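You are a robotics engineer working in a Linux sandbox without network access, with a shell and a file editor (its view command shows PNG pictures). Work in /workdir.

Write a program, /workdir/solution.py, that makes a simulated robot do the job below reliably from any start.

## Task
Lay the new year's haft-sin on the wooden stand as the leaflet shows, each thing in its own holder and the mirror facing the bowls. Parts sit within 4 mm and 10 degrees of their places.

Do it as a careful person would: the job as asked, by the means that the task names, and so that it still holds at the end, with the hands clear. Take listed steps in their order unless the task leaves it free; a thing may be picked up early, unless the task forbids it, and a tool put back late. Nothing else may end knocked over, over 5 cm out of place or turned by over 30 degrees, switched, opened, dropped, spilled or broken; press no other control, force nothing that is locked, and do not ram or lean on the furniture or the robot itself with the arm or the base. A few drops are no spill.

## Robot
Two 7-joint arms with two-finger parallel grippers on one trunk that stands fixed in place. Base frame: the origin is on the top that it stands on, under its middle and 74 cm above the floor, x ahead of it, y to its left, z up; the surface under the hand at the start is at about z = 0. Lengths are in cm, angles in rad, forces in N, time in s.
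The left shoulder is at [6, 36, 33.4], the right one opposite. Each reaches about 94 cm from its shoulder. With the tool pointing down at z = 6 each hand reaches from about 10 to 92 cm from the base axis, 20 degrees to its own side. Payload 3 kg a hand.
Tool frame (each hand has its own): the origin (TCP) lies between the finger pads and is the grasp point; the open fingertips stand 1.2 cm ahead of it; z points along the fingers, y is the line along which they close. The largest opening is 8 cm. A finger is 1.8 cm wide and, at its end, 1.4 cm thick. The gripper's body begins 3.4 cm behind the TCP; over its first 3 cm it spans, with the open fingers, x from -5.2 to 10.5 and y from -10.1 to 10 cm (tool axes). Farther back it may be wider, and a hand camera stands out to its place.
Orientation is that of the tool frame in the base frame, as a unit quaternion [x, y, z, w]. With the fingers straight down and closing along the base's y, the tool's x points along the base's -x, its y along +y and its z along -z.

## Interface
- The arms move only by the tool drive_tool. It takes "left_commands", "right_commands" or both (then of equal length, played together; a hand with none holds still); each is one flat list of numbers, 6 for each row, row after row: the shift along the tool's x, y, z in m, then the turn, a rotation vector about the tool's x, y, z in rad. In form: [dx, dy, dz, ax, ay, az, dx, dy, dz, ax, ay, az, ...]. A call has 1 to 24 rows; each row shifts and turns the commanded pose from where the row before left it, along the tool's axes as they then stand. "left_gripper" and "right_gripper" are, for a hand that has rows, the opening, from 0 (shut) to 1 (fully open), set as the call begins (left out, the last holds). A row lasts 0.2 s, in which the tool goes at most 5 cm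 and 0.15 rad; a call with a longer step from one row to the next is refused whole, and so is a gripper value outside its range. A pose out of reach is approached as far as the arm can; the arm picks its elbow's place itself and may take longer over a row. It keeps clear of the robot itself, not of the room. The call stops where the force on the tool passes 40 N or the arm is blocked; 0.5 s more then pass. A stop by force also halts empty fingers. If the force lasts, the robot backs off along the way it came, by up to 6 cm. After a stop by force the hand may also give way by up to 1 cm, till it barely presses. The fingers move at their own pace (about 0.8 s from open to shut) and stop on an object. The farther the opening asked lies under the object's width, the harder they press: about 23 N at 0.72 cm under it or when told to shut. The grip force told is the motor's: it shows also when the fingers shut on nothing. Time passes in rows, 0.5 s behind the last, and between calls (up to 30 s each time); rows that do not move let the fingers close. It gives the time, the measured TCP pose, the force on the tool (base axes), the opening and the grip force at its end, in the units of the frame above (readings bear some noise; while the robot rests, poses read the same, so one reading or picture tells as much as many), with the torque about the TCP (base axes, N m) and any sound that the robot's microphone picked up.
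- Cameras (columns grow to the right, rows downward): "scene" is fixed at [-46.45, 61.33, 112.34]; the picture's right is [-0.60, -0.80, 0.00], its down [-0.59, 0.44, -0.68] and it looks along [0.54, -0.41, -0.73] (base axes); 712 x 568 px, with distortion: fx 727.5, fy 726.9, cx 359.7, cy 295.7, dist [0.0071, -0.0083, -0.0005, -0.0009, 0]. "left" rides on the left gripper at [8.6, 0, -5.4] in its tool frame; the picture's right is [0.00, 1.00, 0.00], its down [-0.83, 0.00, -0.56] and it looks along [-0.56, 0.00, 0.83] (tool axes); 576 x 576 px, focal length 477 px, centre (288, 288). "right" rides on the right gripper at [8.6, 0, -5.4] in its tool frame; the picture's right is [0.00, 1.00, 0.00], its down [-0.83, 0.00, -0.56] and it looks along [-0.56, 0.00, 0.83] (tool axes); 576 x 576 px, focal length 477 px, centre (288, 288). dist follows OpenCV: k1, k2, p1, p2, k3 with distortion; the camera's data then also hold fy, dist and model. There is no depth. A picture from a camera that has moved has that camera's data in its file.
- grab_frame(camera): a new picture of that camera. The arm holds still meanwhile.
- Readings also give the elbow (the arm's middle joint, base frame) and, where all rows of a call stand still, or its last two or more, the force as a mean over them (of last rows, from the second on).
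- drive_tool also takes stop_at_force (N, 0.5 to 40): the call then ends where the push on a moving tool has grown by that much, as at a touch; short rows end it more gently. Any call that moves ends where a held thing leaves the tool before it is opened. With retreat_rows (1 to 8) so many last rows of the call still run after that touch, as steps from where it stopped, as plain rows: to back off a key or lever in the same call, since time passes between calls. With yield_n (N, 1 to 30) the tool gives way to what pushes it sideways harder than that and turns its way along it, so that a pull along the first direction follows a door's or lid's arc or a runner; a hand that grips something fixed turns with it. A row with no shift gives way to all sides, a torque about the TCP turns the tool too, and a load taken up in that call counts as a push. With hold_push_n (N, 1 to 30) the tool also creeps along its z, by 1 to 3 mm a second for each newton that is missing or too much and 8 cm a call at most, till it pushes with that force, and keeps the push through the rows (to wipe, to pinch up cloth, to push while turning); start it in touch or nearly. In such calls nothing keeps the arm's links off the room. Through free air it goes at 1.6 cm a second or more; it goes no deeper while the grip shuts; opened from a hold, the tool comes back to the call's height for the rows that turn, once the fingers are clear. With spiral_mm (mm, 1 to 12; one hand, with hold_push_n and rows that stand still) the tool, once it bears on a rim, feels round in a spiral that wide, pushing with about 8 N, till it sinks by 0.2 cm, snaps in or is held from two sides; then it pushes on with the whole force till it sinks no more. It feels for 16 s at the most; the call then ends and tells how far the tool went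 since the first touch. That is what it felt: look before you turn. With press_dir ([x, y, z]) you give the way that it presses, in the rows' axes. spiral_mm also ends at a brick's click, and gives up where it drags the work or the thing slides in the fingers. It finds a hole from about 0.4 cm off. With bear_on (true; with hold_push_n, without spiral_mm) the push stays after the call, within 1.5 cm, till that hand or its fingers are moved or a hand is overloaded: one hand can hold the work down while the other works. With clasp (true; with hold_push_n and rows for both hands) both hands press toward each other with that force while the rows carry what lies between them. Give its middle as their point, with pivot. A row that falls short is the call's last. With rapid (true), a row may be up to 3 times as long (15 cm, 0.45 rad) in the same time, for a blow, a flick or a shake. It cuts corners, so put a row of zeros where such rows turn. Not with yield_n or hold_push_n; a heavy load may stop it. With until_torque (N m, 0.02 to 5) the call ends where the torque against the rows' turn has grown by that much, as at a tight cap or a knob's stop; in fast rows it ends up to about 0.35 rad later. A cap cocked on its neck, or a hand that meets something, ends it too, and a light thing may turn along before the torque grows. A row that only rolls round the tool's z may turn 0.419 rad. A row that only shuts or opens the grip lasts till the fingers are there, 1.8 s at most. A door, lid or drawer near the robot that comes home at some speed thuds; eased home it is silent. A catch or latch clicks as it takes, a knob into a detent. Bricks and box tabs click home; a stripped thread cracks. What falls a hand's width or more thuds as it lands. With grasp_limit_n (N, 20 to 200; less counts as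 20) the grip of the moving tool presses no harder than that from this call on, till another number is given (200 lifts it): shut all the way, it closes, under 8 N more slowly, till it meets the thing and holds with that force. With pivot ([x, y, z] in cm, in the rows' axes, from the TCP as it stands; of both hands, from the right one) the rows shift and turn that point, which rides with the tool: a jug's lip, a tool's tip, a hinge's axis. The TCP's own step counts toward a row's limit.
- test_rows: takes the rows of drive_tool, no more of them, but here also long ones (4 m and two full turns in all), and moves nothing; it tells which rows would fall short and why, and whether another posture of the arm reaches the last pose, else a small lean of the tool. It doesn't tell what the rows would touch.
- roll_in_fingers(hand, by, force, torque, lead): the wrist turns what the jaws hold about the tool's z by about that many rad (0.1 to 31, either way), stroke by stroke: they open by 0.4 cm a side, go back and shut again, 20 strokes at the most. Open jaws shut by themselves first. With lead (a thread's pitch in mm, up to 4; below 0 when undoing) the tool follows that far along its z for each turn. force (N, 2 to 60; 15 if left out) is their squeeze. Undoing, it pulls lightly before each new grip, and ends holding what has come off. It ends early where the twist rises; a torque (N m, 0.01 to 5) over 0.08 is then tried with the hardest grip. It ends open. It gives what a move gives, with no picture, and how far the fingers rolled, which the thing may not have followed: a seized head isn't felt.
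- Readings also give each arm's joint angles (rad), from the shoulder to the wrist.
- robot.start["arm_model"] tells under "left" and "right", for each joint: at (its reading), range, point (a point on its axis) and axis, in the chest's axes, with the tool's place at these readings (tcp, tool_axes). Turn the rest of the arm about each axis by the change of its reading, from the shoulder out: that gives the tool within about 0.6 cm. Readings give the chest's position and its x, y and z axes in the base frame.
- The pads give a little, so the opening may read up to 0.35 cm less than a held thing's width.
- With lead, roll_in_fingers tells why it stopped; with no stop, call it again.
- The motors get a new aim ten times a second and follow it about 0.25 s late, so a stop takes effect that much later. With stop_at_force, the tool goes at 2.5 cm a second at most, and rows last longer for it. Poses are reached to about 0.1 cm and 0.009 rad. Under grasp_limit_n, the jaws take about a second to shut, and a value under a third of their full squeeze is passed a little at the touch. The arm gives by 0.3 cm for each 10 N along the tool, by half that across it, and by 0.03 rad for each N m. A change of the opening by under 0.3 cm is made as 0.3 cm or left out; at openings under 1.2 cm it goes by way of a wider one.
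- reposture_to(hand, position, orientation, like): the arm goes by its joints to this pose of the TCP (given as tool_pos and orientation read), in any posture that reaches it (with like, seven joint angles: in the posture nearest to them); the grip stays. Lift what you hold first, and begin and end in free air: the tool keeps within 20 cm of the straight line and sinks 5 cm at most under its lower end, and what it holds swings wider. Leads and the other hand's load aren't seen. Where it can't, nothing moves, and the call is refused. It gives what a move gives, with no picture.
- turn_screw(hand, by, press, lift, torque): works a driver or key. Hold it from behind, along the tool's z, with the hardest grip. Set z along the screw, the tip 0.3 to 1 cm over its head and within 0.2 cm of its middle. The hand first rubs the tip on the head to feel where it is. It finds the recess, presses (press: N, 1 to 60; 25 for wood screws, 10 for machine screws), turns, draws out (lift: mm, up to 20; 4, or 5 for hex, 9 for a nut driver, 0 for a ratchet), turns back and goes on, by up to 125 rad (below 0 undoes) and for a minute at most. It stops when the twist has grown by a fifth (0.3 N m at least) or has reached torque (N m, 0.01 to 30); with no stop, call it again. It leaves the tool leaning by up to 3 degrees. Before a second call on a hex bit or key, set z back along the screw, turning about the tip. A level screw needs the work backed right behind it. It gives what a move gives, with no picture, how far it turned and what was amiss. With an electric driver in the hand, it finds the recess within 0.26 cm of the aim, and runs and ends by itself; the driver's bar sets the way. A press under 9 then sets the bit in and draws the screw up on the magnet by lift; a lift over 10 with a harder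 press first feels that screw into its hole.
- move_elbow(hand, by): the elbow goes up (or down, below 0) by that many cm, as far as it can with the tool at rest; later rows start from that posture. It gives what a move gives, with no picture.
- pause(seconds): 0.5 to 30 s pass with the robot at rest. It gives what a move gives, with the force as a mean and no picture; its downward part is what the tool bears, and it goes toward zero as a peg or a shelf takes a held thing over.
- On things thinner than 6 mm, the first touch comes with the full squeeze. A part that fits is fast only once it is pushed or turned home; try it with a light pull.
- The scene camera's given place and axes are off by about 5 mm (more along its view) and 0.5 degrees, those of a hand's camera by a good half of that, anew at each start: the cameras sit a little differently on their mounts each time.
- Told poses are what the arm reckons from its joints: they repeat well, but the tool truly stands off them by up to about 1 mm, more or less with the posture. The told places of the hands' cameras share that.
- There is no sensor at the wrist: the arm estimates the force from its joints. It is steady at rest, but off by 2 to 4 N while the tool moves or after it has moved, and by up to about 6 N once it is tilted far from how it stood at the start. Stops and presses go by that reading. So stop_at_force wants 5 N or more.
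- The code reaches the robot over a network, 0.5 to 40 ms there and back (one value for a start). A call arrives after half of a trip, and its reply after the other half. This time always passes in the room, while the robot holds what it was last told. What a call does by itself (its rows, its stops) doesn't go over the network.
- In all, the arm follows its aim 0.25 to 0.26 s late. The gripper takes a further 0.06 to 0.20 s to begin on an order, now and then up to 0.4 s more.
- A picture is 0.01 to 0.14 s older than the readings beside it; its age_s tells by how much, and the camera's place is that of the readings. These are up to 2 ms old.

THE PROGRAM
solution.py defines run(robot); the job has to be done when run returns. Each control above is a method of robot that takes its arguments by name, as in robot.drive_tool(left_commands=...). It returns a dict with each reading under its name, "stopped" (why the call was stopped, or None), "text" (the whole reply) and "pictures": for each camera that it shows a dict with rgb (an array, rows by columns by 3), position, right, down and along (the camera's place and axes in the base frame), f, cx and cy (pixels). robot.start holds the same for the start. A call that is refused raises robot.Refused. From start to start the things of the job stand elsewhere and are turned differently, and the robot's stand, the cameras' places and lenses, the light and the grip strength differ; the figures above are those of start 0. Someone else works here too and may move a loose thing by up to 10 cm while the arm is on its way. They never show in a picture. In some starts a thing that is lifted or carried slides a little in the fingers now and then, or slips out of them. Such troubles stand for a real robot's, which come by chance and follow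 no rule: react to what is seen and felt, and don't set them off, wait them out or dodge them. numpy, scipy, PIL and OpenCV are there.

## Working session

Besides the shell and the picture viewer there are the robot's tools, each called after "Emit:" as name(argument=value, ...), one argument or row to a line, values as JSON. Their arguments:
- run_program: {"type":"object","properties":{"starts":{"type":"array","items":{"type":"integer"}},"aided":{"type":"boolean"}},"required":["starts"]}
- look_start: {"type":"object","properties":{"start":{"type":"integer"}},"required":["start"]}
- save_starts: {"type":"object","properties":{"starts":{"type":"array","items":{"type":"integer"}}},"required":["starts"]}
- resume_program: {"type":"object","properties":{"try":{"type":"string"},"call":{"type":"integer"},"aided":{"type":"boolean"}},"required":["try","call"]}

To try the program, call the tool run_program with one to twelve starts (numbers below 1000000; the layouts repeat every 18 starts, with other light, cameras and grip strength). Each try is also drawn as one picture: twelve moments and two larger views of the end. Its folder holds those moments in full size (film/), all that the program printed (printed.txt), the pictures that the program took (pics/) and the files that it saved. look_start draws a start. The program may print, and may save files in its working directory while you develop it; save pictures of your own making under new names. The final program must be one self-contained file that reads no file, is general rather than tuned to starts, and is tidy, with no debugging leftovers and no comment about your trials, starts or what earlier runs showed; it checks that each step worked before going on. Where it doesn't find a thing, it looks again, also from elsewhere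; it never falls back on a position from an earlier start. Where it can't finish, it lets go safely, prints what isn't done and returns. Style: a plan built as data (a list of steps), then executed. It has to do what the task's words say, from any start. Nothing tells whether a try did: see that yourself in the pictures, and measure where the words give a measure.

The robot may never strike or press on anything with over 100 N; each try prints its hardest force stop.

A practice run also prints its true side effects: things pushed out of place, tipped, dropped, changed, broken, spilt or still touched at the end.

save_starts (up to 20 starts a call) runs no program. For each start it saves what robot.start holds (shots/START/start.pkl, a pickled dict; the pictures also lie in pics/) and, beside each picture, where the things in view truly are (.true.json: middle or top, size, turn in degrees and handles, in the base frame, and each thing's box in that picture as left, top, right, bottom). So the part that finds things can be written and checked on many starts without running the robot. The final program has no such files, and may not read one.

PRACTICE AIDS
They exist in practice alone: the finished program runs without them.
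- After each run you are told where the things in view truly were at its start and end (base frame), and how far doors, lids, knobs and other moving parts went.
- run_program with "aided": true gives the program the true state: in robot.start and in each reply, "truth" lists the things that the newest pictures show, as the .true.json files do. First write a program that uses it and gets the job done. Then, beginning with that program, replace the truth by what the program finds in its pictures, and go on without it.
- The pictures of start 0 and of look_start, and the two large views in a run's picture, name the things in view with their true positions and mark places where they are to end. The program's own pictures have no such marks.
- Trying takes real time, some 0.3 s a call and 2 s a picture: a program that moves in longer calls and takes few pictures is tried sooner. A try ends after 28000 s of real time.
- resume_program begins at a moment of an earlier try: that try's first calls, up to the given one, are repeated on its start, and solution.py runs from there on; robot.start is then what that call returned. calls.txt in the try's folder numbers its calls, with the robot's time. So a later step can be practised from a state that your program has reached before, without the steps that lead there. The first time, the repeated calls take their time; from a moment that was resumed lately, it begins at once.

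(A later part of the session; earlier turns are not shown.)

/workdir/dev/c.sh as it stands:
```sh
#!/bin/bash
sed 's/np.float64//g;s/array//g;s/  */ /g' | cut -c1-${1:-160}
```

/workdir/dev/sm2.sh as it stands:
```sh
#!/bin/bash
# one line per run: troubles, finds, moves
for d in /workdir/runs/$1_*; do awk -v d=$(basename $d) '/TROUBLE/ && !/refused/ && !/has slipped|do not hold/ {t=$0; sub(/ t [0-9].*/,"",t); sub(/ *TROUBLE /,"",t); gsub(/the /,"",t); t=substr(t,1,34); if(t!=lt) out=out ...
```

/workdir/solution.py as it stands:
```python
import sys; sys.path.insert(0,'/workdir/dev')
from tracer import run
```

Emit:
run_program(
  starts=[135,146,147,148,149,155],
  aided=true,
)

```text
start 135: the program ran to its end; ended at 931 s after 558 calls; force stops 0; side effects: none; picture: runs/042_start135/film.png
truly, at the start (base frame, cm): sumac bowl middle [16.7, -9.6, 2.3], turned 170.0 degrees; samanu bowl middle [28.7, 41.4, 2.0], turned -35.0 degrees; coin bowl middle [32.5, -18.0, 2.0], turned -67.0 degrees; oleaster bowl middle [12.7, 16.0, 2.4], turned -20.0 degrees; vinegar bowl middle [14.5, 6.1, 1.8], turned 105.0 degrees; garlic bowl middle [50.8, 1.2, 2.9], turned 166.0 degrees; wheatgrass bowl middle [22.0, 59.3, 4.4], turned -140.0 degrees; small apple middle [37.7, 46.2, 2.6], turned 165.0 degrees; brass mirror middle [57.5, 42.4, 9.1], turned -77.0 degrees; red taper candle middle [53.1, 48.0, 6.3], turned -77.0 degrees; blue wooden egg middle [49.7, 20.5, 2.7], turned -8.0 degrees; red taper candle middle [56.0, 35.4, 6.3], turned -77.0 degrees; yellow wooden egg middle [2.7, -21.7, 2.7], turned -156.0 degrees; candle holder middle [55.7, 42.0, 1.4], turned -77.0 degrees; leaflet middle [62.7, -27.1, 13.3], turned -96.0 degrees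; wooden stand middle [33.2, 10.0, 2.1], turned -90.0 degrees
truly, at the end (base frame, cm): sumac bowl middle [27.6, 25.9, 4.1], turned 110.0 degrees; samanu bowl middle [26.9, 17.9, 3.8], turned -76.0 degrees; coin bowl middle [26.5, 9.9, 3.8], turned -39.0 degrees; oleaster bowl middle [26.8, 2.0, 4.2], turned -57.0 degrees; vinegar bowl middle [27.6, -5.9, 3.6], turned 81.0 degrees; garlic bowl middle [34.6, 18.4, 4.7], turned -126.0 degrees; wheatgrass bowl middle [34.3, 10.1, 6.2], turned 39.0 degrees; small apple middle [34.5, 1.5, 4.4], turned 45.0 degrees; brass mirror middle [41.2, 10.0, 10.1], turned -90.0 degrees; red taper candle middle [40.8, -1.5, 7.3], turned -139.0 degrees; blue wooden egg middle [35.1, 26.5, 4.5], turned -57.0 degrees; red taper candle middle [40.8, 21.5, 7.3], turned -101.0 degrees; yellow wooden egg middle [35.1, -6.5, 4.5], turned 85.0 degrees

start 146: the program ran to its end; ended at 1123 s after 643 calls; force stops 0; side effects: none; picture: runs/042_start146/film.png
truly, at the start (base frame, cm): sumac bowl middle [10.4, -13.2, 2.3], turned 91.0 degrees; samanu bowl middle [50.0, 27.9, 2.0], turned -50.0 degrees; coin bowl middle [44.0, -37.0, 2.0], turned 57.0 degrees; oleaster bowl middle [22.8, 40.2, 2.4], turned -146.0 degrees; vinegar bowl middle [31.2, -36.3, 1.8], turned 39.0 degrees; garlic bowl middle [6.5, -22.9, 2.9], turned 175.0 degrees; wheatgrass bowl middle [52.4, 9.4, 4.4], turned -26.0 degrees; small apple middle [25.3, 54.8, 2.6], turned 14.0 degrees; brass mirror middle [46.1, 44.8, 9.1], turned -89.0 degrees; red taper candle middle [42.9, 51.2, 6.3], turned -89.0 degrees; blue wooden egg middle [28.2, -17.2, 2.7], turned -30.0 degrees; red taper candle middle [43.2, 38.2, 6.3], turned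 -89.0 degrees; yellow wooden egg middle [33.0, -25.2, 2.7], turned 92.0 degrees; leaflet middle [65.3, -25.4, 13.3], turned -86.0 degrees; candle holder middle [44.3, 44.7, 1.4], turned -89.0 degrees; egg rest middle [43.0, -21.5, 1.0], turned -90.0 degrees
truly, at the end (base frame, cm): sumac bowl middle [27.6, 25.9, 4.1], turned 51.0 degrees; samanu bowl middle [26.8, 18.0, 3.8], turned -34.0 degrees; coin bowl middle [26.4, 10.0, 3.8], turned 36.0 degrees; oleaster bowl middle [26.8, 1.9, 4.2], turned 61.0 degrees; vinegar bowl middle [27.5, -6.0, 3.6], turned 74.0 degrees; garlic bowl middle [34.5, 18.4, 4.7], turned -145.0 degrees; wheatgrass bowl middle [34.1, 9.9, 6.2], turned 114.0 degrees; small apple middle [34.6, 1.4, 4.4], turned -166.0 degrees; brass mirror middle [41.2, 10.0, 10.1], turned -90.0 degrees; red taper candle middle [40.8, -1.5, 7.3], turned -164.0 degrees; blue wooden egg middle [35.0, 26.4, 4.6], turned 42.0 degrees; red taper candle middle [40.8, 21.5, 7.3], turned -116.0 degrees; yellow wooden egg middle [35.0, -6.4, 4.5], turned 108.0 degrees

start 147: the program ran to its end; ended at 832 s after 505 calls; force stops 0; side effects: none; picture: runs/042_start147/film.png
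truly, at the start (base frame, cm): sumac bowl middle [19.3, -23.6, 2.3], turned -63.0 degrees; samanu bowl middle [55.6, 26.2, 2.0], turned 176.0 degrees; coin bowl middle [13.4, 3.5, 2.0], turned -150.0 degrees; oleaster bowl middle [43.3, 71.7, 2.4], turned 78.0 degrees; vinegar bowl middle [16.2, 17.2, 1.8], turned 44.0 degrees; garlic bowl middle [41.7, -24.0, 2.9], turned 132.0 degrees; wheatgrass bowl middle [67.7, 48.0, 4.4], turned -144.0 degrees; brass mirror middle [42.3, 52.5, 9.1], turned -105.0 degrees; red taper candle middle [41.0, 59.6, 6.3], turned -105.0 degrees; blue wooden egg middle [23.1, -6.9, 2.7], turned -33.0 degrees; red taper candle middle [37.7, 47.0, 6.3], turned -105.0 degrees; yellow wooden egg middle [49.0, -8.6, 2.7], turned 70.0 degrees; leaflet middle [65.1, -8.1, 13.3], turned -86.0 degrees; candle holder middle [40.5, 53.0, 1.4], turned -105.0 degrees; egg rest middle [43.0, -11.5, 1.0], turned -90.0 degrees; wooden stand middle [33.2, 20.0, 2.1], turned -90.0 degrees
truly, at the end (base frame, cm): sumac bowl middle [27.5, 36.1, 4.1], turned -94.0 degrees; samanu bowl middle [26.8, 27.9, 3.8], turned -140.0 degrees; coin bowl middle [26.3, 20.1, 3.8], turned -166.0 degrees; oleaster bowl middle [26.7, 11.9, 4.2], turned 166.0 degrees; vinegar bowl middle [27.4, 4.0, 3.6], turned -8.0 degrees; garlic bowl middle [34.5, 28.5, 4.7], turned -84.0 degrees; wheatgrass bowl middle [34.2, 20.0, 6.2], turned -61.0 degrees; small apple middle [34.5, 11.5, 4.4], turned 59.0 degrees; brass mirror middle [41.1, 20.0, 10.1], turned -90.0 degrees; red taper candle middle [40.8, 8.5, 7.3], turned 168.0 degrees; blue wooden egg middle [35.0, 36.6, 4.5], turned 43.0 degrees; red taper candle middle [40.7, 31.5, 7.3], turned -129.0 degrees; yellow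 wooden egg middle [34.9, 3.5, 4.5], turned 126.0 degrees

start 148: the program ran to its end; ended at 1595 s after 882 calls; force stops 0; side effects: none; picture: runs/042_start148/film.png
truly, at the start (base frame, cm): sumac bowl middle [29.5, -18.7, 2.3], turned -83.0 degrees; samanu bowl middle [26.2, 43.5, 2.0], turned 97.0 degrees; coin bowl middle [8.7, -18.2, 2.0], turned 58.0 degrees; oleaster bowl middle [12.8, 13.2, 2.4], turned -57.0 degrees; vinegar bowl middle [42.3, -36.9, 1.8], turned 118.0 degrees; garlic bowl middle [30.6, -31.2, 2.9], turned -15.0 degrees; wheatgrass bowl middle [58.2, 27.9, 4.4], turned 138.0 degrees; brass mirror middle [43.5, 43.4, 9.1], turned -84.0 degrees; blue wooden egg middle [54.1, 2.1, 2.7], turned -15.0 degrees; red taper candle middle [41.1, 36.7, 6.3], turned -84.0 degrees; yellow wooden egg middle [17.4, -11.5, 2.7], turned -145.0 degrees; candle holder middle [41.7, 43.3, 1.4], turned -84.0 degrees; leaflet middle [60.5, -27.9, 13.3], turned -84.0 degrees; wooden stand middle [33.2, 10.0, 2.1], turned -90.0 degrees; egg rest middle [43.0, -21.5, 1.0], turned -90.0 degrees
truly, at the end (base frame, cm): sumac bowl middle [27.5, 26.0, 4.1], turned -143.0 degrees; samanu bowl middle [26.8, 18.0, 3.8], turned 37.0 degrees; coin bowl middle [26.5, 10.0, 3.8], turned 14.0 degrees; oleaster bowl middle [26.7, 2.0, 4.2], turned 87.0 degrees; vinegar bowl middle [27.5, -6.0, 3.6], turned -86.0 degrees; garlic bowl middle [34.5, 18.5, 4.7], turned 92.0 degrees; wheatgrass bowl middle [34.2, 10.0, 6.2], turned -104.0 degrees; small apple middle [34.4, 1.5, 4.4], turned -32.0 degrees; brass mirror middle [41.2, 10.0, 10.1], turned -91.0 degrees; red taper candle middle [40.8, -1.5, 7.3], turned -157.0 degrees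; blue wooden egg middle [35.1, 26.6, 4.6], turned 102.0 degrees; red taper candle middle [40.8, 21.5, 7.3], turned -9.0 degrees; yellow wooden egg middle [35.0, -6.4, 4.5], turned -144.0 degrees

start 149: the program ran to its end; ended at 819 s after 481 calls; force stops 0; side effects: none; picture: runs/042_start149/film.png
truly, at the start (base frame, cm): sumac bowl middle [10.1, -8.9, 2.3], turned -145.0 degrees; samanu bowl middle [36.7, 24.8, 2.0], turned 44.0 degrees; coin bowl middle [30.5, -45.8, 2.0], turned 70.0 degrees; oleaster bowl middle [13.5, 19.2, 2.4], turned 95.0 degrees; vinegar bowl middle [8.7, -20.7, 1.8], turned -32.0 degrees; garlic bowl middle [35.1, -34.9, 2.9], turned 173.0 degrees; wheatgrass bowl middle [25.6, 38.7, 4.4], turned -18.0 degrees; small apple middle [35.1, 38.7, 2.6], turned -112.0 degrees; brass mirror middle [51.6, 27.9, 9.1], turned -123.0 degrees; red taper candle middle [52.6, 35.0, 6.3], turned -123.0 degrees; blue wooden egg middle [48.7, -52.7, 2.7], turned -124.0 degrees; red taper candle middle [45.6, 24.0, 6.3], turned -123.0 degrees; yellow wooden egg middle [52.6, -10.7, 2.7], turned -152.0 degrees; candle holder middle [50.1, 28.8, 1.4], turned -123.0 degrees; wooden stand middle [33.2, -5.0, 2.1], turned -90.0 degrees; leaflet middle [65.6, -39.1, 13.3], turned -90.0 degrees
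truly, at the end (base frame, cm): sumac bowl middle [27.6, 11.0, 4.1], turned -177.0 degrees; samanu bowl middle [26.9, 2.9, 3.8], turned 52.0 degrees; coin bowl middle [26.4, -5.0, 3.8], turned -110.0 degrees; vinegar bowl middle [27.4, -21.0, 3.6], turned 28.0 degrees; garlic bowl middle [34.5, 3.4, 4.7], turned -63.0 degrees; small apple middle [34.5, -13.6, 4.4], turned 100.0 degrees; red taper candle middle [40.8, -16.5, 7.3], turned -163.0 degrees; blue wooden egg middle [35.1, 11.3, 4.5], turned -49.0 degrees; yellow wooden egg middle [35.0, -21.6, 4.5], turned 151.0 degrees

start 155: the program ran to its end; ended at 871 s after 516 calls; force stops 0; side effects: none; picture: runs/042_start155/film.png
truly, at the start (base frame, cm): sumac bowl middle [14.0, -19.7, 2.3], turned -90.0 degrees; samanu bowl middle [13.5, 6.5, 2.0], turned -18.0 degrees; coin bowl middle [22.8, -48.3, 2.0], turned -1.0 degrees; oleaster bowl middle [15.9, -6.1, 2.4], turned 30.0 degrees; vinegar bowl middle [36.7, -65.5, 1.8], turned 129.0 degrees; garlic bowl middle [24.5, -59.7, 2.9], turned -29.0 degrees; wheatgrass bowl middle [28.5, 7.6, 4.4], turned 47.0 degrees; small apple middle [30.3, 19.2, 2.6], turned -143.0 degrees; brass mirror middle [49.1, 11.3, 9.1], turned -84.0 degrees; red taper candle middle [45.4, 17.4, 6.3], turned -84.0 degrees; blue wooden egg middle [49.6, -57.7, 2.7], turned -33.0 degrees; red taper candle middle [46.8, 4.5, 6.3], turned -84.0 degrees; yellow wooden egg middle [48.2, -25.7, 2.7], turned -61.0 degrees; leaflet middle [65.1, -39.0, 13.3], turned -90.0 degrees; wooden stand middle [33.2, -20.0, 2.1], turned -90.0 degrees; egg rest middle [43.0, -51.5, 1.0], turned -90.0 degrees
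truly, at the end (base frame, cm): samanu bowl middle [26.9, -11.9, 3.8], turned -14.0 degrees; coin bowl middle [26.3, -19.9, 3.8], turned 80.0 degrees; oleaster bowl middle [26.8, -28.0, 4.2], turned 54.0 degrees; vinegar bowl middle [27.4, -36.1, 3.6], turned 169.0 degrees; garlic bowl middle [34.6, -11.6, 4.7], turned 138.0 degrees; wheatgrass bowl middle [34.1, -20.0, 6.2], turned -173.0 degrees; brass mirror middle [41.2, -20.0, 10.1], turned -90.0 degrees; red taper candle middle [40.8, -31.5, 7.3], turned -141.0 degrees; blue wooden egg middle [35.0, -3.6, 4.5], turned 43.0 degrees; red taper candle middle [40.8, -8.5, 7.3], turned -100.0 degrees
```

```bash
cd /workdir; dev/sm2.sh 042; grep -h "TROUBLE\|FOUND\|route.*egg\|route apple\|MAKE" runs/042_start148/trace.txt | dev/c.sh 150 | head -40
```

```text
042_start135 VERDICT ok [33.2, 10.0, 2.1] END t 931.3 cpu 97 views 90 MB 437
     | left hand did not arrive: 4.2 cm s F0/0
042_start146 VERDICT ok [33.2, 10.0, 2.1] END t 1123.4 cpu 151 views 103 MB 421
     MW | right hand did not arrive: stopped F59/60 MW F0/0
042_start147 VERDICT ok [33.2, 20.0, 2.1] END t 831.9 cpu 81 views 79 MB 404
    
042_start148 VERDICT ok [33.2, 10.0, 2.1] END t 1594.7 cpu 227 views 157 MB 440
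     | left hand did not arrive: stopped  F90/90 MW | right hand did not arrive: stopped F90/90 F99/99 MW F66/65 MW F37/36 MW F0/2
042_start149 VERDICT ok [33.2, -5.0, 2.1] blue egg [ 0.1 -0.2  0. ] tilt 0 END t 818.7 cpu 81 views 77 MB 496
    
042_start155 VERDICT ok [33.2, -20.0, 2.1] END t 871.3 cpu 94 views 77 MB 475
     MW MW
 TROUBLE the left hand did not arrive: stopped in row 9 (left hand): the held thing left the tool; the commanded pose is now the measured one t 170.3 
 FOUND [37.87 24.92 2.67] tilt 90 az -108 q1.00 a0.92 err [-0.03 0.02 0.17] truetilt 90 v 37
 MAKE WAY
 TROUBLE the right hand did not arrive: stopped in row 7 (right hand): the held thing left the tool; the commanded pose is now the measured one t 347.
 FOUND [61.57 17.84 0.87] tilt 90 az -108 q1.00 a0.95 err [-0.03 -0.06 -0.04] truetilt 90 v 59
 route apple ('left', ([ 40.93, 62.16, 18.44, 80. , -36. ]), ([ 34.43, 1.52, 18.44, -140. , -36. ]), (9.0), 2.8, 0.0) cpu 104
 route yellow egg ('left', ([ 17.33, -11.55, 9.05, -100. , 0. ]), ([ 34.93, -6.48, 9.05, -100. , 0. ]), (2.9), 2.6, 0.0) cpu 112
 route blue egg ('right', ([54. , 2.07, 24.3 , 60. , 0. ]), ([34.95, 26.52, 24.3 , 80. , 0. ]), (6.7), 2.6, 0.0) cpu 117
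 TROUBLE the right hand did not arrive: stopped in row 4 (right hand): the held thing left the tool; the commanded pose is now the measured one t 834.
 FOUND [53.53 -1.98 1.92] tilt 99 az -93 q1.00 a0.73 err [0.03 0.02 0.3 ] truetilt 99 v 105
 MAKE WAY
 route blue egg ('left', ([ 53.57, -1.59, 24. , 74.89, -11. ]), ([ 35.4 , 26.89, 24. , 40. , -56. ]), (27.0), 2.4, (0.3)) cpu 146
 FOUND [34.76 26.15 4.53] tilt 66 az -126 q1.00 a0.86 err [0.06 0.05 1.08] truetilt 65 v 112
 MAKE WAY
 route blue egg ('right', ([ 34.78, 26.24, 11.52, 221.69, -26. ]), ([34.94, 26.43, 11.52, 84. , 10.8 ]), (17.0), 2.4, (0.0)) cpu 165
 FOUND [34.85 26.79 4.36] tilt 37 az 107 q1.00 a0.84 err [-0.05 -0.01 1.26] truetilt 36 v 119
 MAKE WAY
 route blue egg ('right', ([ 34.88, 26.69, 11.82, 106.94, -11. ]), ([34.8 , 26.39, 11.82, 40. , 25.75]), (12.3), 2.4, (0.0)) cpu 185
 FOUND [35.01 26.55 4.51] tilt 0 az 0 q1.00 a0.77 err [-0.09 -0.05 0.1 ] truetilt 2 v 126
 TROUBLE the left arm refused a move: it found no way there; nothing moved t 1478.6 call 818
 TROUBLE the left arm refused a move: it found no way there; nothing moved t 1480.1 call 820
 TROUBLE the left arm refused a move: it found no way there; nothing moved t 1480.8 call 822
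 TROUBLE the left arm refused a move: it found no way there; nothing moved t 1482.3 call 824
```

```bash
cd /workdir/dev; sed -n '110,250p' p3_sight.py; cat > t_unused.py <<'EOF'
import ast,re,collections
src=open('hs.py').read(); T=ast.parse(src)
uses=collections.Counter()
for n in ast.walk(T):
    if isinstance(n,ast.Name) and isinstance(n.ctx,ast.Load): uses[n.id]+=1
    if isinstance(n,ast.Attribute) and isinstance(n.ctx,ast.Load): uses[n.attr]+=1
for n in ast.walk(T):
    if isinstance(n,(ast.FunctionDef,ast.ClassDef)) and not uses[n.name] and not n.name.startswith('__'): print('def',n.name)
    if isinstance(n,ast.Name) and isinstance(n.ctx,ast.Store) and not uses[n.id] and n.id!='_': print('name',n.id,n.lineno)
    if isinstance(n,ast.Attribute) and isinstance(n.ctx,ast.Store) and not uses[n.attr]: print('attr',n.attr)
    if isinstance(n,ast.alias) and not uses[(n.asname or n.name)]: print('import',n.name)
    if isinstance(n,ast.FunctionDef):
        loc={x.id for x in ast.walk(n) if isinstance(x,ast.Name) and isinstance(x.ctx,ast.Load)}
        for a in n.args.args:
            if a.arg not in loc and a.arg!='self': print('arg',n.name,a.arg)
        for x in ast.walk(n):
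            if isinstance(x,ast.Name) and isinstance(x.ctx,ast.Store) and x.id not in loc and x.id!='_': print('local',n.name,x.id)
print(len(src.splitlines()),[i+1 for i,l in enumerate(src.splitlines()) if len(l)>110 or l!=l.rstrip()], re.findall(r'open\(|pickle|truth|import os',src))
EOF
python3 t_unused.py
```

```text
        eye = (self.frame[:3, 3] - frame[..., None, :3, 3]) @ frame[..., :3, :3]
        return (unit(eye - points) * normals).sum(-1)

    def contours(self, frame, kind):
        """The outlines of a kind of thing, with what the camera sees of its tenon and its bands."""
        ahead = [shape for shape in kind.outlines if self.depth(moved(frame, shape)).min() > 1]
        parts = [self.outline(frame, ahead or kind.outlines)]
        if kind.tenon and (frame[2, 3] > STAND_TOP + 2 or lies(frame)):
            points, normals = self.outline(frame, kind.tenon, spacing=2)
            apart = self.project(moved(frame, points))[:, None] - self.project(moved(frame, parts[0][0]))
            shown = (apart * parts[0][1]).sum(2).max(1) > 2
            parts.append((points[shown], normals[shown]))
        for radius, z, slope in kind.bands:
            points, normals = self.outline(frame, [circle(radius, z)])
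            outward = np.cos(slope * DEG) * points * (1, 1, 0) / radius + np.sin(slope * DEG) * UP
            shown = self.facing(frame, points, outward) > 0.2
            parts.append((points[shown], normals[shown]))
        return [np.vstack(part) for part in zip(*parts)]

    def edges(self, pixels, normals, reach, mask, vivid):
        """The strength of edges across an outline, up to reach pixels to either side."""
        offsets = np.arange(-reach - OFFSET_STEP, reach + 1.5 * OFFSET_STEP, OFFSET_STEP)
        spots = pixels[:, None] + offsets[:, None] * normals[:, None]
        along = normals[:, None, ::-1] * (1, -1)
        shades = sample(self.log, np.array([spots - along, spots, spots + along]))
        shades = vivid * shades + (vivid ** -0.5 - vivid) * shades.mean(-1, keepdims=True)
        before, after, shades = shades[0], shades[2], shades.mean(0)
        across = np.linalg.norm(shades[:, 2:] - shades[:, :-2], axis=2)
        strength = np.maximum(across - np.linalg.norm(after - before, axis=2)[:, 1:-1] / 2, 0)
        return np.where(sample(mask, spots[:, 1:-1]) > 0.99, strength, np.nan)


def sample(image, pixels):
    """The image at these places; zero outside it."""
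    flat = pixels.reshape(-1, 2).astype(np.float32)
    table = np.pad(flat, ((0, -len(flat) % 1024), (0, 0))).reshape(-1, 1024, 2)
    values = cv2.remap(image, table, None, cv2.INTER_LINEAR).reshape(-1, *image.shape[2:])
    return values[:len(flat)].reshape(pixels.shape[:-1] + image.shape[2:])


def nearest_edges(strength, reach):
    """For each row of strengths the offset of the edge that it most likely means, or nan."""
    offsets = np.linspace(-reach, reach, strength.shape[1])[1:-1]
    low, mid, high = strength[:, :-2], strength[:, 1:-1], strength[:, 2:]
    worth = np.where((mid >= low) & (mid > high) & (mid > EDGE), mid, 0)
    best = np.argmax(worth * np.exp(-(offsets / reach) ** 2), 1)
    low, mid, high, worth = (part[np.arange(len(best)), best] for part in (low, mid, high, worth))
    fine = OFFSET_STEP / 2 * (low - high) / np.minimum(low - 2 * mid + high, -1e-6)
    return np.where(worth > 0, offsets[best] + fine, np.nan)


@dataclass
class Fit:
    frame: np.ndarray
    agreed: float                  # share of the outline in view that lies on an edge
    seen: float                    # share of the outline that is in view


def nudged(frame, pivot, change):
    """The frame shifted and turned about a pivot pose, in that pose's axes."""
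    return pivot @ pose(change[:3], change[3:6]) @ np.linalg.inv(pivot) @ frame


def fit_outline(views, masks, kind, frame, spread, pivot=None, camera_spread=None):
    """Move a frame till the outlines of this kind of thing lie on the edges in the views.

    spread tells how far it may be off along and about the axes of the pivot; with
    camera_spread the place of the views' camera on its hand is corrected too.
    """
    pivot = frame if pivot is None else pivot
    arm, first_fix = views[0].arm, views[0].arm.camera_fix
    scale = np.r_[spread, np.zeros(6) if camera_spread is None else camera_spread]
    loose = np.flatnonzero(scale)

    def placed(values):
        change = np.zeros(12)
        change[loose] = values * scale[loose]
        return nudged(frame, pivot, change), pose(change[6:9], change[9:])

    def linearised(values, reach):
        """Edge strengths across all outlines, and how each value shifts the outlines."""
        steps = np.vstack([0 * values, 0.01 * np.eye(len(values))])
        frames, fixes = zip(*[placed(values + step) for step in steps])
        parts = [(view, mask, kind, frames) for view, mask in zip(views, masks)]
        if camera_spread is not None:
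            parts += [(view, view.whole(), OPEN_PADS, [view.tool] * len(steps)) for view in views]
        strengths, slopes = [], []
        for view, mask, shown, places in parts:
            points, normals = view.contours(places[0], shown)
            pixels = np.array([view.project(moved(at, points), view.frame @ fix)
                               for at, fix in zip(places, fixes)])
            strengths.append(view.edges(pixels[0], normals, reach, mask, shown.vivid))
            slopes.append(((pixels[1:] - pixels[0]) * normals).sum(2).T / 0.01)
        return np.vstack(strengths), np.vstack(slopes)

    values = np.zeros(len(loose))
    for width in (1.5, 0.5, 0.2) if camera_spread is None else ():
        slopes = linearised(values, 1)[1]
        reach = int(np.clip(width * np.percentile(np.abs(slopes).sum(1), 80), 2, 60))
        strength = np.minimum(np.nan_to_num(linearised(values, reach)[0], nan=EDGE / 2), 3 * EDGE)
        strength = cv2.GaussianBlur(strength, (0, 1), 0.5 + reach / 12)
        every = -(-len(slopes) // 300)
        trials = width * CHANCE[:, :len(values)]
        columns = np.rint((trials @ slopes[::every].T + reach) / OFFSET_STEP).astype(int)
        worth = strength[np.arange(0, len(slopes), every), np.clip(columns, 0, strength.shape[1] - 1)]
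        values = values + trials[np.argmax(worth.mean(1) * (1 - 0.02 * np.square(values + trials).sum(1)))]
    for reach in (2, 2, 2) if camera_spread is None else (10, 8, 6, 4, 3, 2, 2, 2):
        strength, slopes = linearised(values, reach)
        offsets = nearest_edges(strength, reach)
        found = ~np.isnan(offsets)
        step = np.zeros(len(values))
        for _ in range(4):
            weight = 0.5 / (1 + np.square((offsets[found] - slopes[found] @ step) / (reach / 4)))
            weighted = slopes[found].T * weight
            step = np.linalg.solve(weighted @ slopes[found] + np.eye(len(values)),
                                   weighted @ offsets[found] - values)
        values = values + step
    frame, fix = placed(values)
    arm.camera_fix = first_fix @ fix
    in_view = ~np.isnan(strength).any(1)
    on_edge = np.abs(offsets - slopes @ step)[in_view] < 1.0
    return Fit(frame, on_edge.sum() / max(in_view.sum(), 20), in_view.mean())


def calibrate(views, stand):
    """Set the camera of these views right by the open pads and the stand; gives the stand's fit."""
    shifts = []
    for view in views:
        pads = fit_outline([view], [view.whole()], OPEN_PADS, view.tool, (0.35, 0.35, 0.35, 0, 0, 0))
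        shifts.append((view.tool[:3, 3] - pads.frame[:3, 3]) @ view.frame[:3, :3])
    views[0].arm.camera_fix = views[0].arm.camera_fix @ pose(np.median(shifts, 0))
    masks, spread = [view.mask() for view in views], (1, 1, 0, 0, 0, 2 * DEG)
    rough = fit_outline(views, masks, stand.kind, stand.frame, spread)
    return fit_outline(views, masks, stand.kind, rough.frame, spread,
                       camera_spread=(0.3, 0.3, 0.3, 0.01, 0.01, 0.01))


local likely_frames score
local likely_frames score
def run
2207 [] []
```

```bash
cd /workdir && ls && ls dev && wc -l dev/hs.py && cp dev/hs.py solution.py && python3 -c "import ast;ast.parse(open('solution.py').read())" && sed -n 1,80p solution.py
```

```text
dev
pics
runs
shots
solution.py
start0
__pycache__
a.png
a.txt
attempts.txt
b.png
b.txt
ba.py
ba1.npy
ba1.py
ba2.py
ba3.py
bak11
bak12
bak13
bak14
bak9
base.py
build.sh
c.sh
callmap.py
devlib.py
dump.py
ed.py
fallen.pkl
fallen_fit.pkl
falls.json
fx.pkl
fx_old.pkl
h1.pkl
h2.pkl
hs.py
hs_old.py
kin.py
lay.pkl
leaf.py
m0.png
m1.png
m2.png
mc1.txt
mc2.txt
mk_fallen.py
mk_post.py
mk_survey.py
mont.py
o1.txt
o2.txt
p1_shapes.py
p2_arm.py
p3_sight.py
p4_find.py
p5_old.txt
p5_route.py
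p6_old.txt
p6_older.txt
p6_scene.py
p7_job.py
post.pkl
rect.py
shapefit.py
sheet.py
sm.sh
sm2.sh
sv
t1.py
t_apple.py
t_back.py
t_board.py
t_c2.py
t_c3.py
t_cal.py
t_cal2.py
t_case.py
t_case2.py
t_case3.py
t_case4.py
t_case5.py
t_case6.py
t_case7.py
t_close.py
t_col.py
t_col2.py
t_colstat.py
t_comp.py
t_dbg.py
t_egg.py
t_fall.py
t_false.py
t_find.py
t_fing.py
t_foot.py
t_foot2.py
t_fplan.py
t_fwhy.py
t_g.py
t_garlic.py
t_gone.py
t_hand2.py
t_hand3.py
t_hist.py
t_inhand.py
t_leaf.py
t_links.py
t_mc.py
t_mc1.py
t_mc2.py
t_mir.py
t_mir2.py
t_mir3.py
t_pad.py
t_park.py
t_plan.py
t_post.py
t_post2.py
t_push.py
t_rack.py
t_ref.py
t_rim.py
t_sag.py
t_shapes.py
t_show.py
t_slid.py
t_stem.py
t_survey.py
t_touch.py
t_touch2.py
t_unused.py
t_w3.py
t_watch.py
t_watch2.py
t_why.py
t_zfit.py
touch.pkl
tracer.py
vis.py
wrapper.py
x_drop.py
x_fall.py
x_peek.py
x_resume.py
x_spiral.py
2207 dev/hs.py
"""Lay the haft-sin on its wooden stand, step by step as the leaflet shows.

The hand cameras find everything and are calibrated on the stand's rings. For each thing a
planner picks the arm and the slant of the hand that keep clear of the rest. The thing is
measured again before the grasp, in the fingers over its holder, and after it is let go.

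Lengths are in cm and angles in rad; poses are 4 x 4 matrices in the base frame.
"""
from collections import Counter
from dataclasses import dataclass, replace
from itertools import islice, product

import cv2
import numpy as np
from scipy.spatial.transform import Rotation

# ------------------------------------------------------------------------------ the plan

PLAN = [
    {"step": 2, "thing": "mirror", "holder": "slot"},
    {"step": 3, "thing": "candle", "holder": "left socket"},
    {"step": 3, "thing": "candle", "holder": "right socket"},
    {"step": 4, "thing": "wheatgrass", "holder": "back middle ring"},
    {"step": 5, "thing": "apple", "holder": "back right ring"},
    {"step": 5, "thing": "garlic", "holder": "back left ring"},
    {"step": 6, "thing": "yellow egg", "holder": "right cup"},
    {"step": 6, "thing": "blue egg", "holder": "left cup"},
    {"step": 7, "thing": "samanu", "holder": "second front ring"},
    {"step": 7, "thing": "sumac", "holder": "first front ring"},
    {"step": 8, "thing": "vinegar", "holder": "fifth front ring"},
    {"step": 8, "thing": "oleaster", "holder": "fourth front ring"},
    {"step": 8, "thing": "coins", "holder": "third front ring"},
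]

# ------------------------------------------------------------------------------ geometry

UP = np.array([0.0, 0.0, 1.0])
DEG = np.pi / 180


def pose(place=(0, 0, 0), turn=(0, 0, 0)):
    """The pose with this origin, turned by a rotation vector."""
    out = np.eye(4)
    out[:3, :3] = cv2.Rodrigues(np.array(turn, float))[0]
    out[:3, 3] = place
    return out


def moved(frame, points):
    """Points of one frame, or of a stack of frames, in the frame above."""
    return points @ np.swapaxes(frame[..., :3, :3], -1, -2) + frame[..., None, :3, 3]


def shifted(frame, by):
    out = frame.copy()
    out[..., :3, 3] += by
    return out


def heading(frame):
    return np.arctan2(frame[1, 0], frame[0, 0])


def tilt(frame):
    return np.arccos(np.clip(frame[2, 2], -1, 1))


def azimuth(frame):
    """The way that a frame is tilted."""
    return np.arctan2(frame[1, 2], frame[0, 2])


def lies(frame):
    return tilt(frame) > 12 * DEG


def unit(vectors):
    return vectors / np.linalg.norm(vectors, axis=-1, keepdims=True)
```

Emit:
run_program(
  starts=[200,201,202,203,204,205],
)

```text
start 200: the program ran to its end; ended at 965 s after 591 calls; force stops 0; side effects: none; picture: runs/043_start200/film.png
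truly, at the start (base frame, cm): sumac bowl middle [10.4, -13.2, 2.3], turned 91.0 degrees; samanu bowl middle [50.0, 27.9, 2.0], turned -50.0 degrees; coin bowl middle [44.0, -37.0, 2.0], turned 57.0 degrees; oleaster bowl middle [22.8, 40.2, 2.4], turned -146.0 degrees; vinegar bowl middle [31.2, -36.3, 1.8], turned 39.0 degrees; garlic bowl middle [6.5, -22.9, 2.9], turned 175.0 degrees; wheatgrass bowl middle [52.4, 9.4, 4.4], turned -26.0 degrees; small apple middle [25.3, 54.8, 2.6], turned 14.0 degrees; brass mirror middle [46.1, 44.8, 9.1], turned -89.0 degrees; red taper candle middle [42.9, 51.2, 6.3], turned -89.0 degrees; blue wooden egg middle [28.2, -17.2, 2.7], turned -30.0 degrees; red taper candle middle [43.2, 38.2, 6.3], turned -89.0 degrees; yellow wooden egg middle [33.0, -25.2, 2.7], turned 92.0 degrees; leaflet middle [65.3, -25.4, 13.3], turned -86.0 degrees; candle holder middle [44.3, 44.7, 1.4], turned -89.0 degrees; egg rest middle [43.0, -21.5, 1.0], turned -90.0 degrees
truly, at the end (base frame, cm): sumac bowl middle [27.5, 25.9, 4.1], turned 51.0 degrees; samanu bowl middle [26.7, 18.1, 3.8], turned -34.0 degrees; coin bowl middle [26.4, 10.0, 3.8], turned 161.0 degrees; oleaster bowl middle [26.7, 2.0, 4.2], turned 23.0 degrees; vinegar bowl middle [27.4, -6.0, 3.6], turned -25.0 degrees; garlic bowl middle [34.5, 18.5, 4.7], turned -145.0 degrees; wheatgrass bowl middle [34.2, 10.0, 6.2], turned 114.0 degrees; small apple middle [34.4, 1.5, 4.4], turned -167.0 degrees; brass mirror middle [41.1, 10.0, 10.1], turned -90.0 degrees; red taper candle middle [40.8, -1.5, 7.3], turned 155.0 degrees; blue wooden egg middle [35.1, 26.5, 4.5], turned 39.0 degrees; red taper candle middle [40.8, 21.5, 7.3], turned -116.0 degrees; yellow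 wooden egg middle [34.8, -6.6, 4.5], turned 91.0 degrees

start 201: the program ran to its end; ended at 914 s after 539 calls; force stops 0; side effects: none; picture: runs/043_start201/film.png
truly, at the start (base frame, cm): sumac bowl middle [19.3, -23.6, 2.3], turned -63.0 degrees; samanu bowl middle [55.6, 26.2, 2.0], turned 176.0 degrees; coin bowl middle [13.4, 3.5, 2.0], turned -150.0 degrees; oleaster bowl middle [43.3, 71.7, 2.4], turned 78.0 degrees; vinegar bowl middle [16.2, 17.2, 1.8], turned 44.0 degrees; garlic bowl middle [41.7, -24.0, 2.9], turned 132.0 degrees; wheatgrass bowl middle [67.7, 48.0, 4.4], turned -144.0 degrees; brass mirror middle [42.3, 52.5, 9.1], turned -105.0 degrees; red taper candle middle [41.0, 59.6, 6.3], turned -105.0 degrees; blue wooden egg middle [23.1, -6.9, 2.7], turned -33.0 degrees; red taper candle middle [37.7, 47.0, 6.3], turned -105.0 degrees; yellow wooden egg middle [49.0, -8.6, 2.7], turned 70.0 degrees; leaflet middle [65.1, -8.1, 13.3], turned -86.0 degrees; candle holder middle [40.5, 53.0, 1.4], turned -105.0 degrees; egg rest middle [43.0, -11.5, 1.0], turned -90.0 degrees; wooden stand middle [33.2, 20.0, 2.1], turned -90.0 degrees
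truly, at the end (base frame, cm): sumac bowl middle [27.6, 35.9, 4.1], turned 164.0 degrees; samanu bowl middle [26.8, 28.0, 3.8], turned -131.0 degrees; coin bowl middle [26.5, 20.0, 3.8], turned -166.0 degrees; oleaster bowl middle [26.8, 11.9, 4.2], turned 154.0 degrees; vinegar bowl middle [27.5, 3.9, 3.6], turned 1.0 degrees; garlic bowl middle [34.5, 28.6, 4.7], turned -85.0 degrees; wheatgrass bowl middle [34.2, 20.0, 6.2], turned -64.0 degrees; small apple middle [34.5, 11.3, 4.4], turned 63.0 degrees; brass mirror middle [41.2, 19.9, 10.1], turned -90.0 degrees; red taper candle middle [40.9, 8.5, 7.3], turned 154.0 degrees; blue wooden egg middle [35.0, 36.5, 4.5], turned 60.0 degrees; red taper candle middle [40.8, 31.5, 7.3], turned -129.0 degrees; yellow wooden egg middle [35.0, 3.6, 4.5], turned 130.0 degrees

start 202: the program ran to its end; ended at 804 s after 506 calls; force stops 0; side effects: none; picture: runs/043_start202/film.png
truly, at the start (base frame, cm): sumac bowl middle [29.5, -18.7, 2.3], turned -83.0 degrees; samanu bowl middle [26.2, 43.5, 2.0], turned 97.0 degrees; coin bowl middle [8.7, -18.2, 2.0], turned 58.0 degrees; oleaster bowl middle [12.8, 13.2, 2.4], turned -57.0 degrees; vinegar bowl middle [42.3, -36.9, 1.8], turned 118.0 degrees; garlic bowl middle [30.6, -31.2, 2.9], turned -15.0 degrees; wheatgrass bowl middle [58.2, 27.9, 4.4], turned 138.0 degrees; small apple middle [41.0, 62.2, 2.6], turned -171.0 degrees; brass mirror middle [43.5, 43.4, 9.1], turned -84.0 degrees; red taper candle middle [39.9, 49.6, 6.3], turned -84.0 degrees; blue wooden egg middle [54.1, 2.1, 2.7], turned -15.0 degrees; red taper candle middle [41.1, 36.7, 6.3], turned -84.0 degrees; yellow wooden egg middle [17.4, -11.5, 2.7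], turned -145.0 degrees; candle holder middle [41.7, 43.3, 1.4], turned -84.0 degrees; leaflet middle [60.5, -27.9, 13.3], turned -84.0 degrees; egg rest middle [43.0, -21.5, 1.0], turned -90.0 degrees
truly, at the end (base frame, cm): sumac bowl middle [27.6, 26.0, 4.1], turned -143.0 degrees; samanu bowl middle [26.8, 17.9, 3.8], turned 38.0 degrees; coin bowl middle [26.3, 10.0, 3.8], turned 102.0 degrees; oleaster bowl middle [26.8, 2.0, 4.2], turned -101.0 degrees; vinegar bowl middle [27.4, -6.0, 3.6], turned -162.0 degrees; garlic bowl middle [34.5, 18.6, 4.7], turned 89.0 degrees; wheatgrass bowl middle [34.1, 10.0, 6.2], turned -104.0 degrees; small apple middle [34.3, 1.5, 4.4], turned -32.0 degrees; brass mirror middle [41.2, 10.0, 10.1], turned -90.0 degrees; red taper candle middle [40.8, -1.5, 7.3], turned -144.0 degrees; blue wooden egg middle [34.9, 26.5, 4.5], turned 5.0 degrees; red taper candle middle [40.8, 21.5, 7.3], turned -108.0 degrees; yellow wooden egg middle [34.9, -6.5, 4.5], turned -145.0 degrees

start 203: the program ran to its end; ended at 858 s after 509 calls; force stops 0; side effects: none; picture: runs/043_start203/film.png
truly, at the start (base frame, cm): sumac bowl middle [10.1, -8.9, 2.3], turned -145.0 degrees; samanu bowl middle [36.7, 24.8, 2.0], turned 44.0 degrees; coin bowl middle [30.5, -45.8, 2.0], turned 70.0 degrees; oleaster bowl middle [13.5, 19.2, 2.4], turned 95.0 degrees; vinegar bowl middle [8.7, -20.7, 1.8], turned -32.0 degrees; garlic bowl middle [35.1, -34.9, 2.9], turned 173.0 degrees; wheatgrass bowl middle [25.6, 38.7, 4.4], turned -18.0 degrees; small apple middle [35.1, 38.7, 2.6], turned -112.0 degrees; brass mirror middle [51.6, 27.9, 9.1], turned -123.0 degrees; red taper candle middle [52.6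, 35.0, 6.3], turned -123.0 degrees; blue wooden egg middle [48.7, -52.7, 2.7], turned -124.0 degrees; red taper candle middle [45.6, 24.0, 6.3], turned -123.0 degrees; yellow wooden egg middle [52.6, -10.7, 2.7], turned -152.0 degrees; wooden stand middle [33.2, -5.0, 2.1], turned -90.0 degrees; candle holder middle [50.1, 28.8, 1.4], turned -123.0 degrees; leaflet middle [65.6, -39.1, 13.3], turned -90.0 degrees
truly, at the end (base frame, cm): sumac bowl middle [27.6, 11.0, 4.1], turned -177.0 degrees; samanu bowl middle [26.9, 3.0, 3.8], turned 52.0 degrees; coin bowl middle [26.5, -5.1, 3.8], turned -93.0 degrees; vinegar bowl middle [27.4, -20.9, 3.6], turned 31.0 degrees; garlic bowl middle [34.6, 3.5, 4.7], turned -63.0 degrees; small apple middle [34.7, -13.4, 4.4], turned 104.0 degrees; red taper candle middle [40.8, -16.5, 7.3], turned -179.0 degrees; blue wooden egg middle [35.0, 11.5, 4.5], turned -48.0 degrees; yellow wooden egg middle [35.0, -21.4, 4.5], turned 172.0 degrees

start 204: the program ran to its end; ended at 1167 s after 685 calls; force stops 0; side effects: none; picture: runs/043_start204/film.png
truly, at the start (base frame, cm): sumac bowl middle [23.5, -18.1, 2.3], turned 86.0 degrees; coin bowl middle [35.0, -38.4, 2.0], turned -109.0 degrees; oleaster bowl middle [26.9, 38.0, 2.4], turned -167.0 degrees; vinegar bowl middle [32.0, -16.4, 1.8], turned -103.0 degrees; garlic bowl middle [12.8, -12.2, 2.9], turned -100.0 degrees; wheatgrass bowl middle [32.0, 59.5, 4.4], turned 135.0 degrees; small apple middle [53.4, 27.4, 2.6], turned -4.0 degrees; brass mirror middle [41.1, 41.7, 9.1], turned -80.0 degrees; red taper candle middle [37.0, 47.6, 6.3], turned -80.0 degrees; blue wooden egg middle [11.0, 1.1, 2.7], turned 117.0 degrees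; red taper candle middle [39.3, 34.8, 6.3], turned -80.0 degrees; yellow wooden egg middle [21.6, -33.8, 2.7], turned 114.0 degrees; leaflet middle [62.5, -15.0, 13.3], turned -81.0 degrees; candle holder middle [39.3, 41.4, 1.4], turned -80.0 degrees; wooden stand middle [33.2, 10.0, 2.1], turned -90.0 degrees; egg rest middle [43.0, -21.5, 1.0], turned -90.0 degrees
truly, at the end (base frame, cm): sumac bowl middle [27.6, 26.1, 4.1], turned 46.0 degrees; samanu bowl middle [26.8, 18.1, 3.8], turned -92.0 degrees; coin bowl middle [26.5, 10.0, 3.8], turned -14.0 degrees; oleaster bowl middle [26.8, 2.0, 4.2], turned 29.0 degrees; vinegar bowl middle [27.6, -5.9, 3.6], turned -106.0 degrees; garlic bowl middle [34.5, 18.6, 4.7], turned 64.0 degrees; wheatgrass bowl middle [34.2, 10.1, 6.2], turned 17.0 degrees; small apple middle [34.5, 1.4, 4.4], turned -7.0 degrees; brass mirror middle [41.2, 10.0, 10.1], turned -90.0 degrees; red taper candle middle [40.8, -1.5, 7.3], turned -152.0 degrees; blue wooden egg middle [35.0, 26.5, 4.5], turned 176.0 degrees; red taper candle middle [40.8, 21.5, 7.3], turned -96.0 degrees; yellow wooden egg middle [35.0, -6.4, 4.5], turned -114.0 degrees

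start 205: the program ran to its end; ended at 836 s after 512 calls; force stops 0; side effects: none; picture: runs/043_start205/film.png
truly, at the start (base frame, cm): sumac bowl middle [30.3, -22.2, 2.3], turned 42.0 degrees; coin bowl middle [22.6, -35.3, 2.0], turned -67.0 degrees; oleaster bowl middle [63.9, 37.3, 2.4], turned -26.0 degrees; garlic bowl middle [34.6, -32.1, 2.9], turned -91.0 degrees; wheatgrass bowl middle [26.8, 38.9, 4.4], turned 168.0 degrees; small apple middle [18.3, 45.8, 2.6], turned -68.0 degrees; brass mirror middle [44.9, 35.9, 9.1], turned -88.0 degrees; red taper candle middle [41.6, 42.3, 6.3], turned -88.0 degrees; red taper candle middle [42.2, 29.3, 6.3], turned -88.0 degrees; yellow wooden egg middle [48.1, -18.9, 2.7], turned -83.0 degrees; candle holder middle [43.1, 35.8, 1.4], turned -88.0 degrees; wooden stand middle [33.2, 5.0, 2.1], turned -90.0 degrees; leaflet middle [64.1, -20.7, 13.3], turned -94.0 degrees; egg rest middle [43.0, -26.5, 1.0], turned -90.0 degrees
truly, at the end (base frame, cm): sumac bowl middle [27.6, 21.0, 4.1], turned -19.0 degrees; samanu bowl middle [26.9, 13.0, 3.8], turned 76.0 degrees; coin bowl middle [26.5, 5.0, 3.8], turned 74.0 degrees; oleaster bowl middle [26.8, -3.0, 4.2], turned -21.0 degrees; vinegar bowl middle [27.6, -11.0, 3.6], turned -96.0 degrees; garlic bowl middle [34.5, 13.5, 4.7], turned 16.0 degrees; wheatgrass bowl middle [34.3, 5.1, 6.2], turned 64.0 degrees; small apple middle [34.6, -3.4, 4.4], turned 88.0 degrees; brass mirror middle [41.2, 5.0, 10.1], turned -90.0 degrees; red taper candle middle [40.8, -6.5, 7.3], turned -160.0 degrees; blue wooden egg middle [35.0, 21.6, 4.6], turned -107.0 degrees; red taper candle middle [40.8, 16.5, 7.3], turned -96.0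 degrees; yellow wooden egg middle [35.0, -11.4, 4.5], turned -174.0 degrees
```

```bash
cd /workdir && cmp solution.py dev/hs.py && for d in runs/043_*; do echo == $d; cat $d/printed.txt; done
```

```text
== runs/043_start200
== runs/043_start201
== runs/043_start202
== runs/043_start203
== runs/043_start204
== runs/043_start205
```

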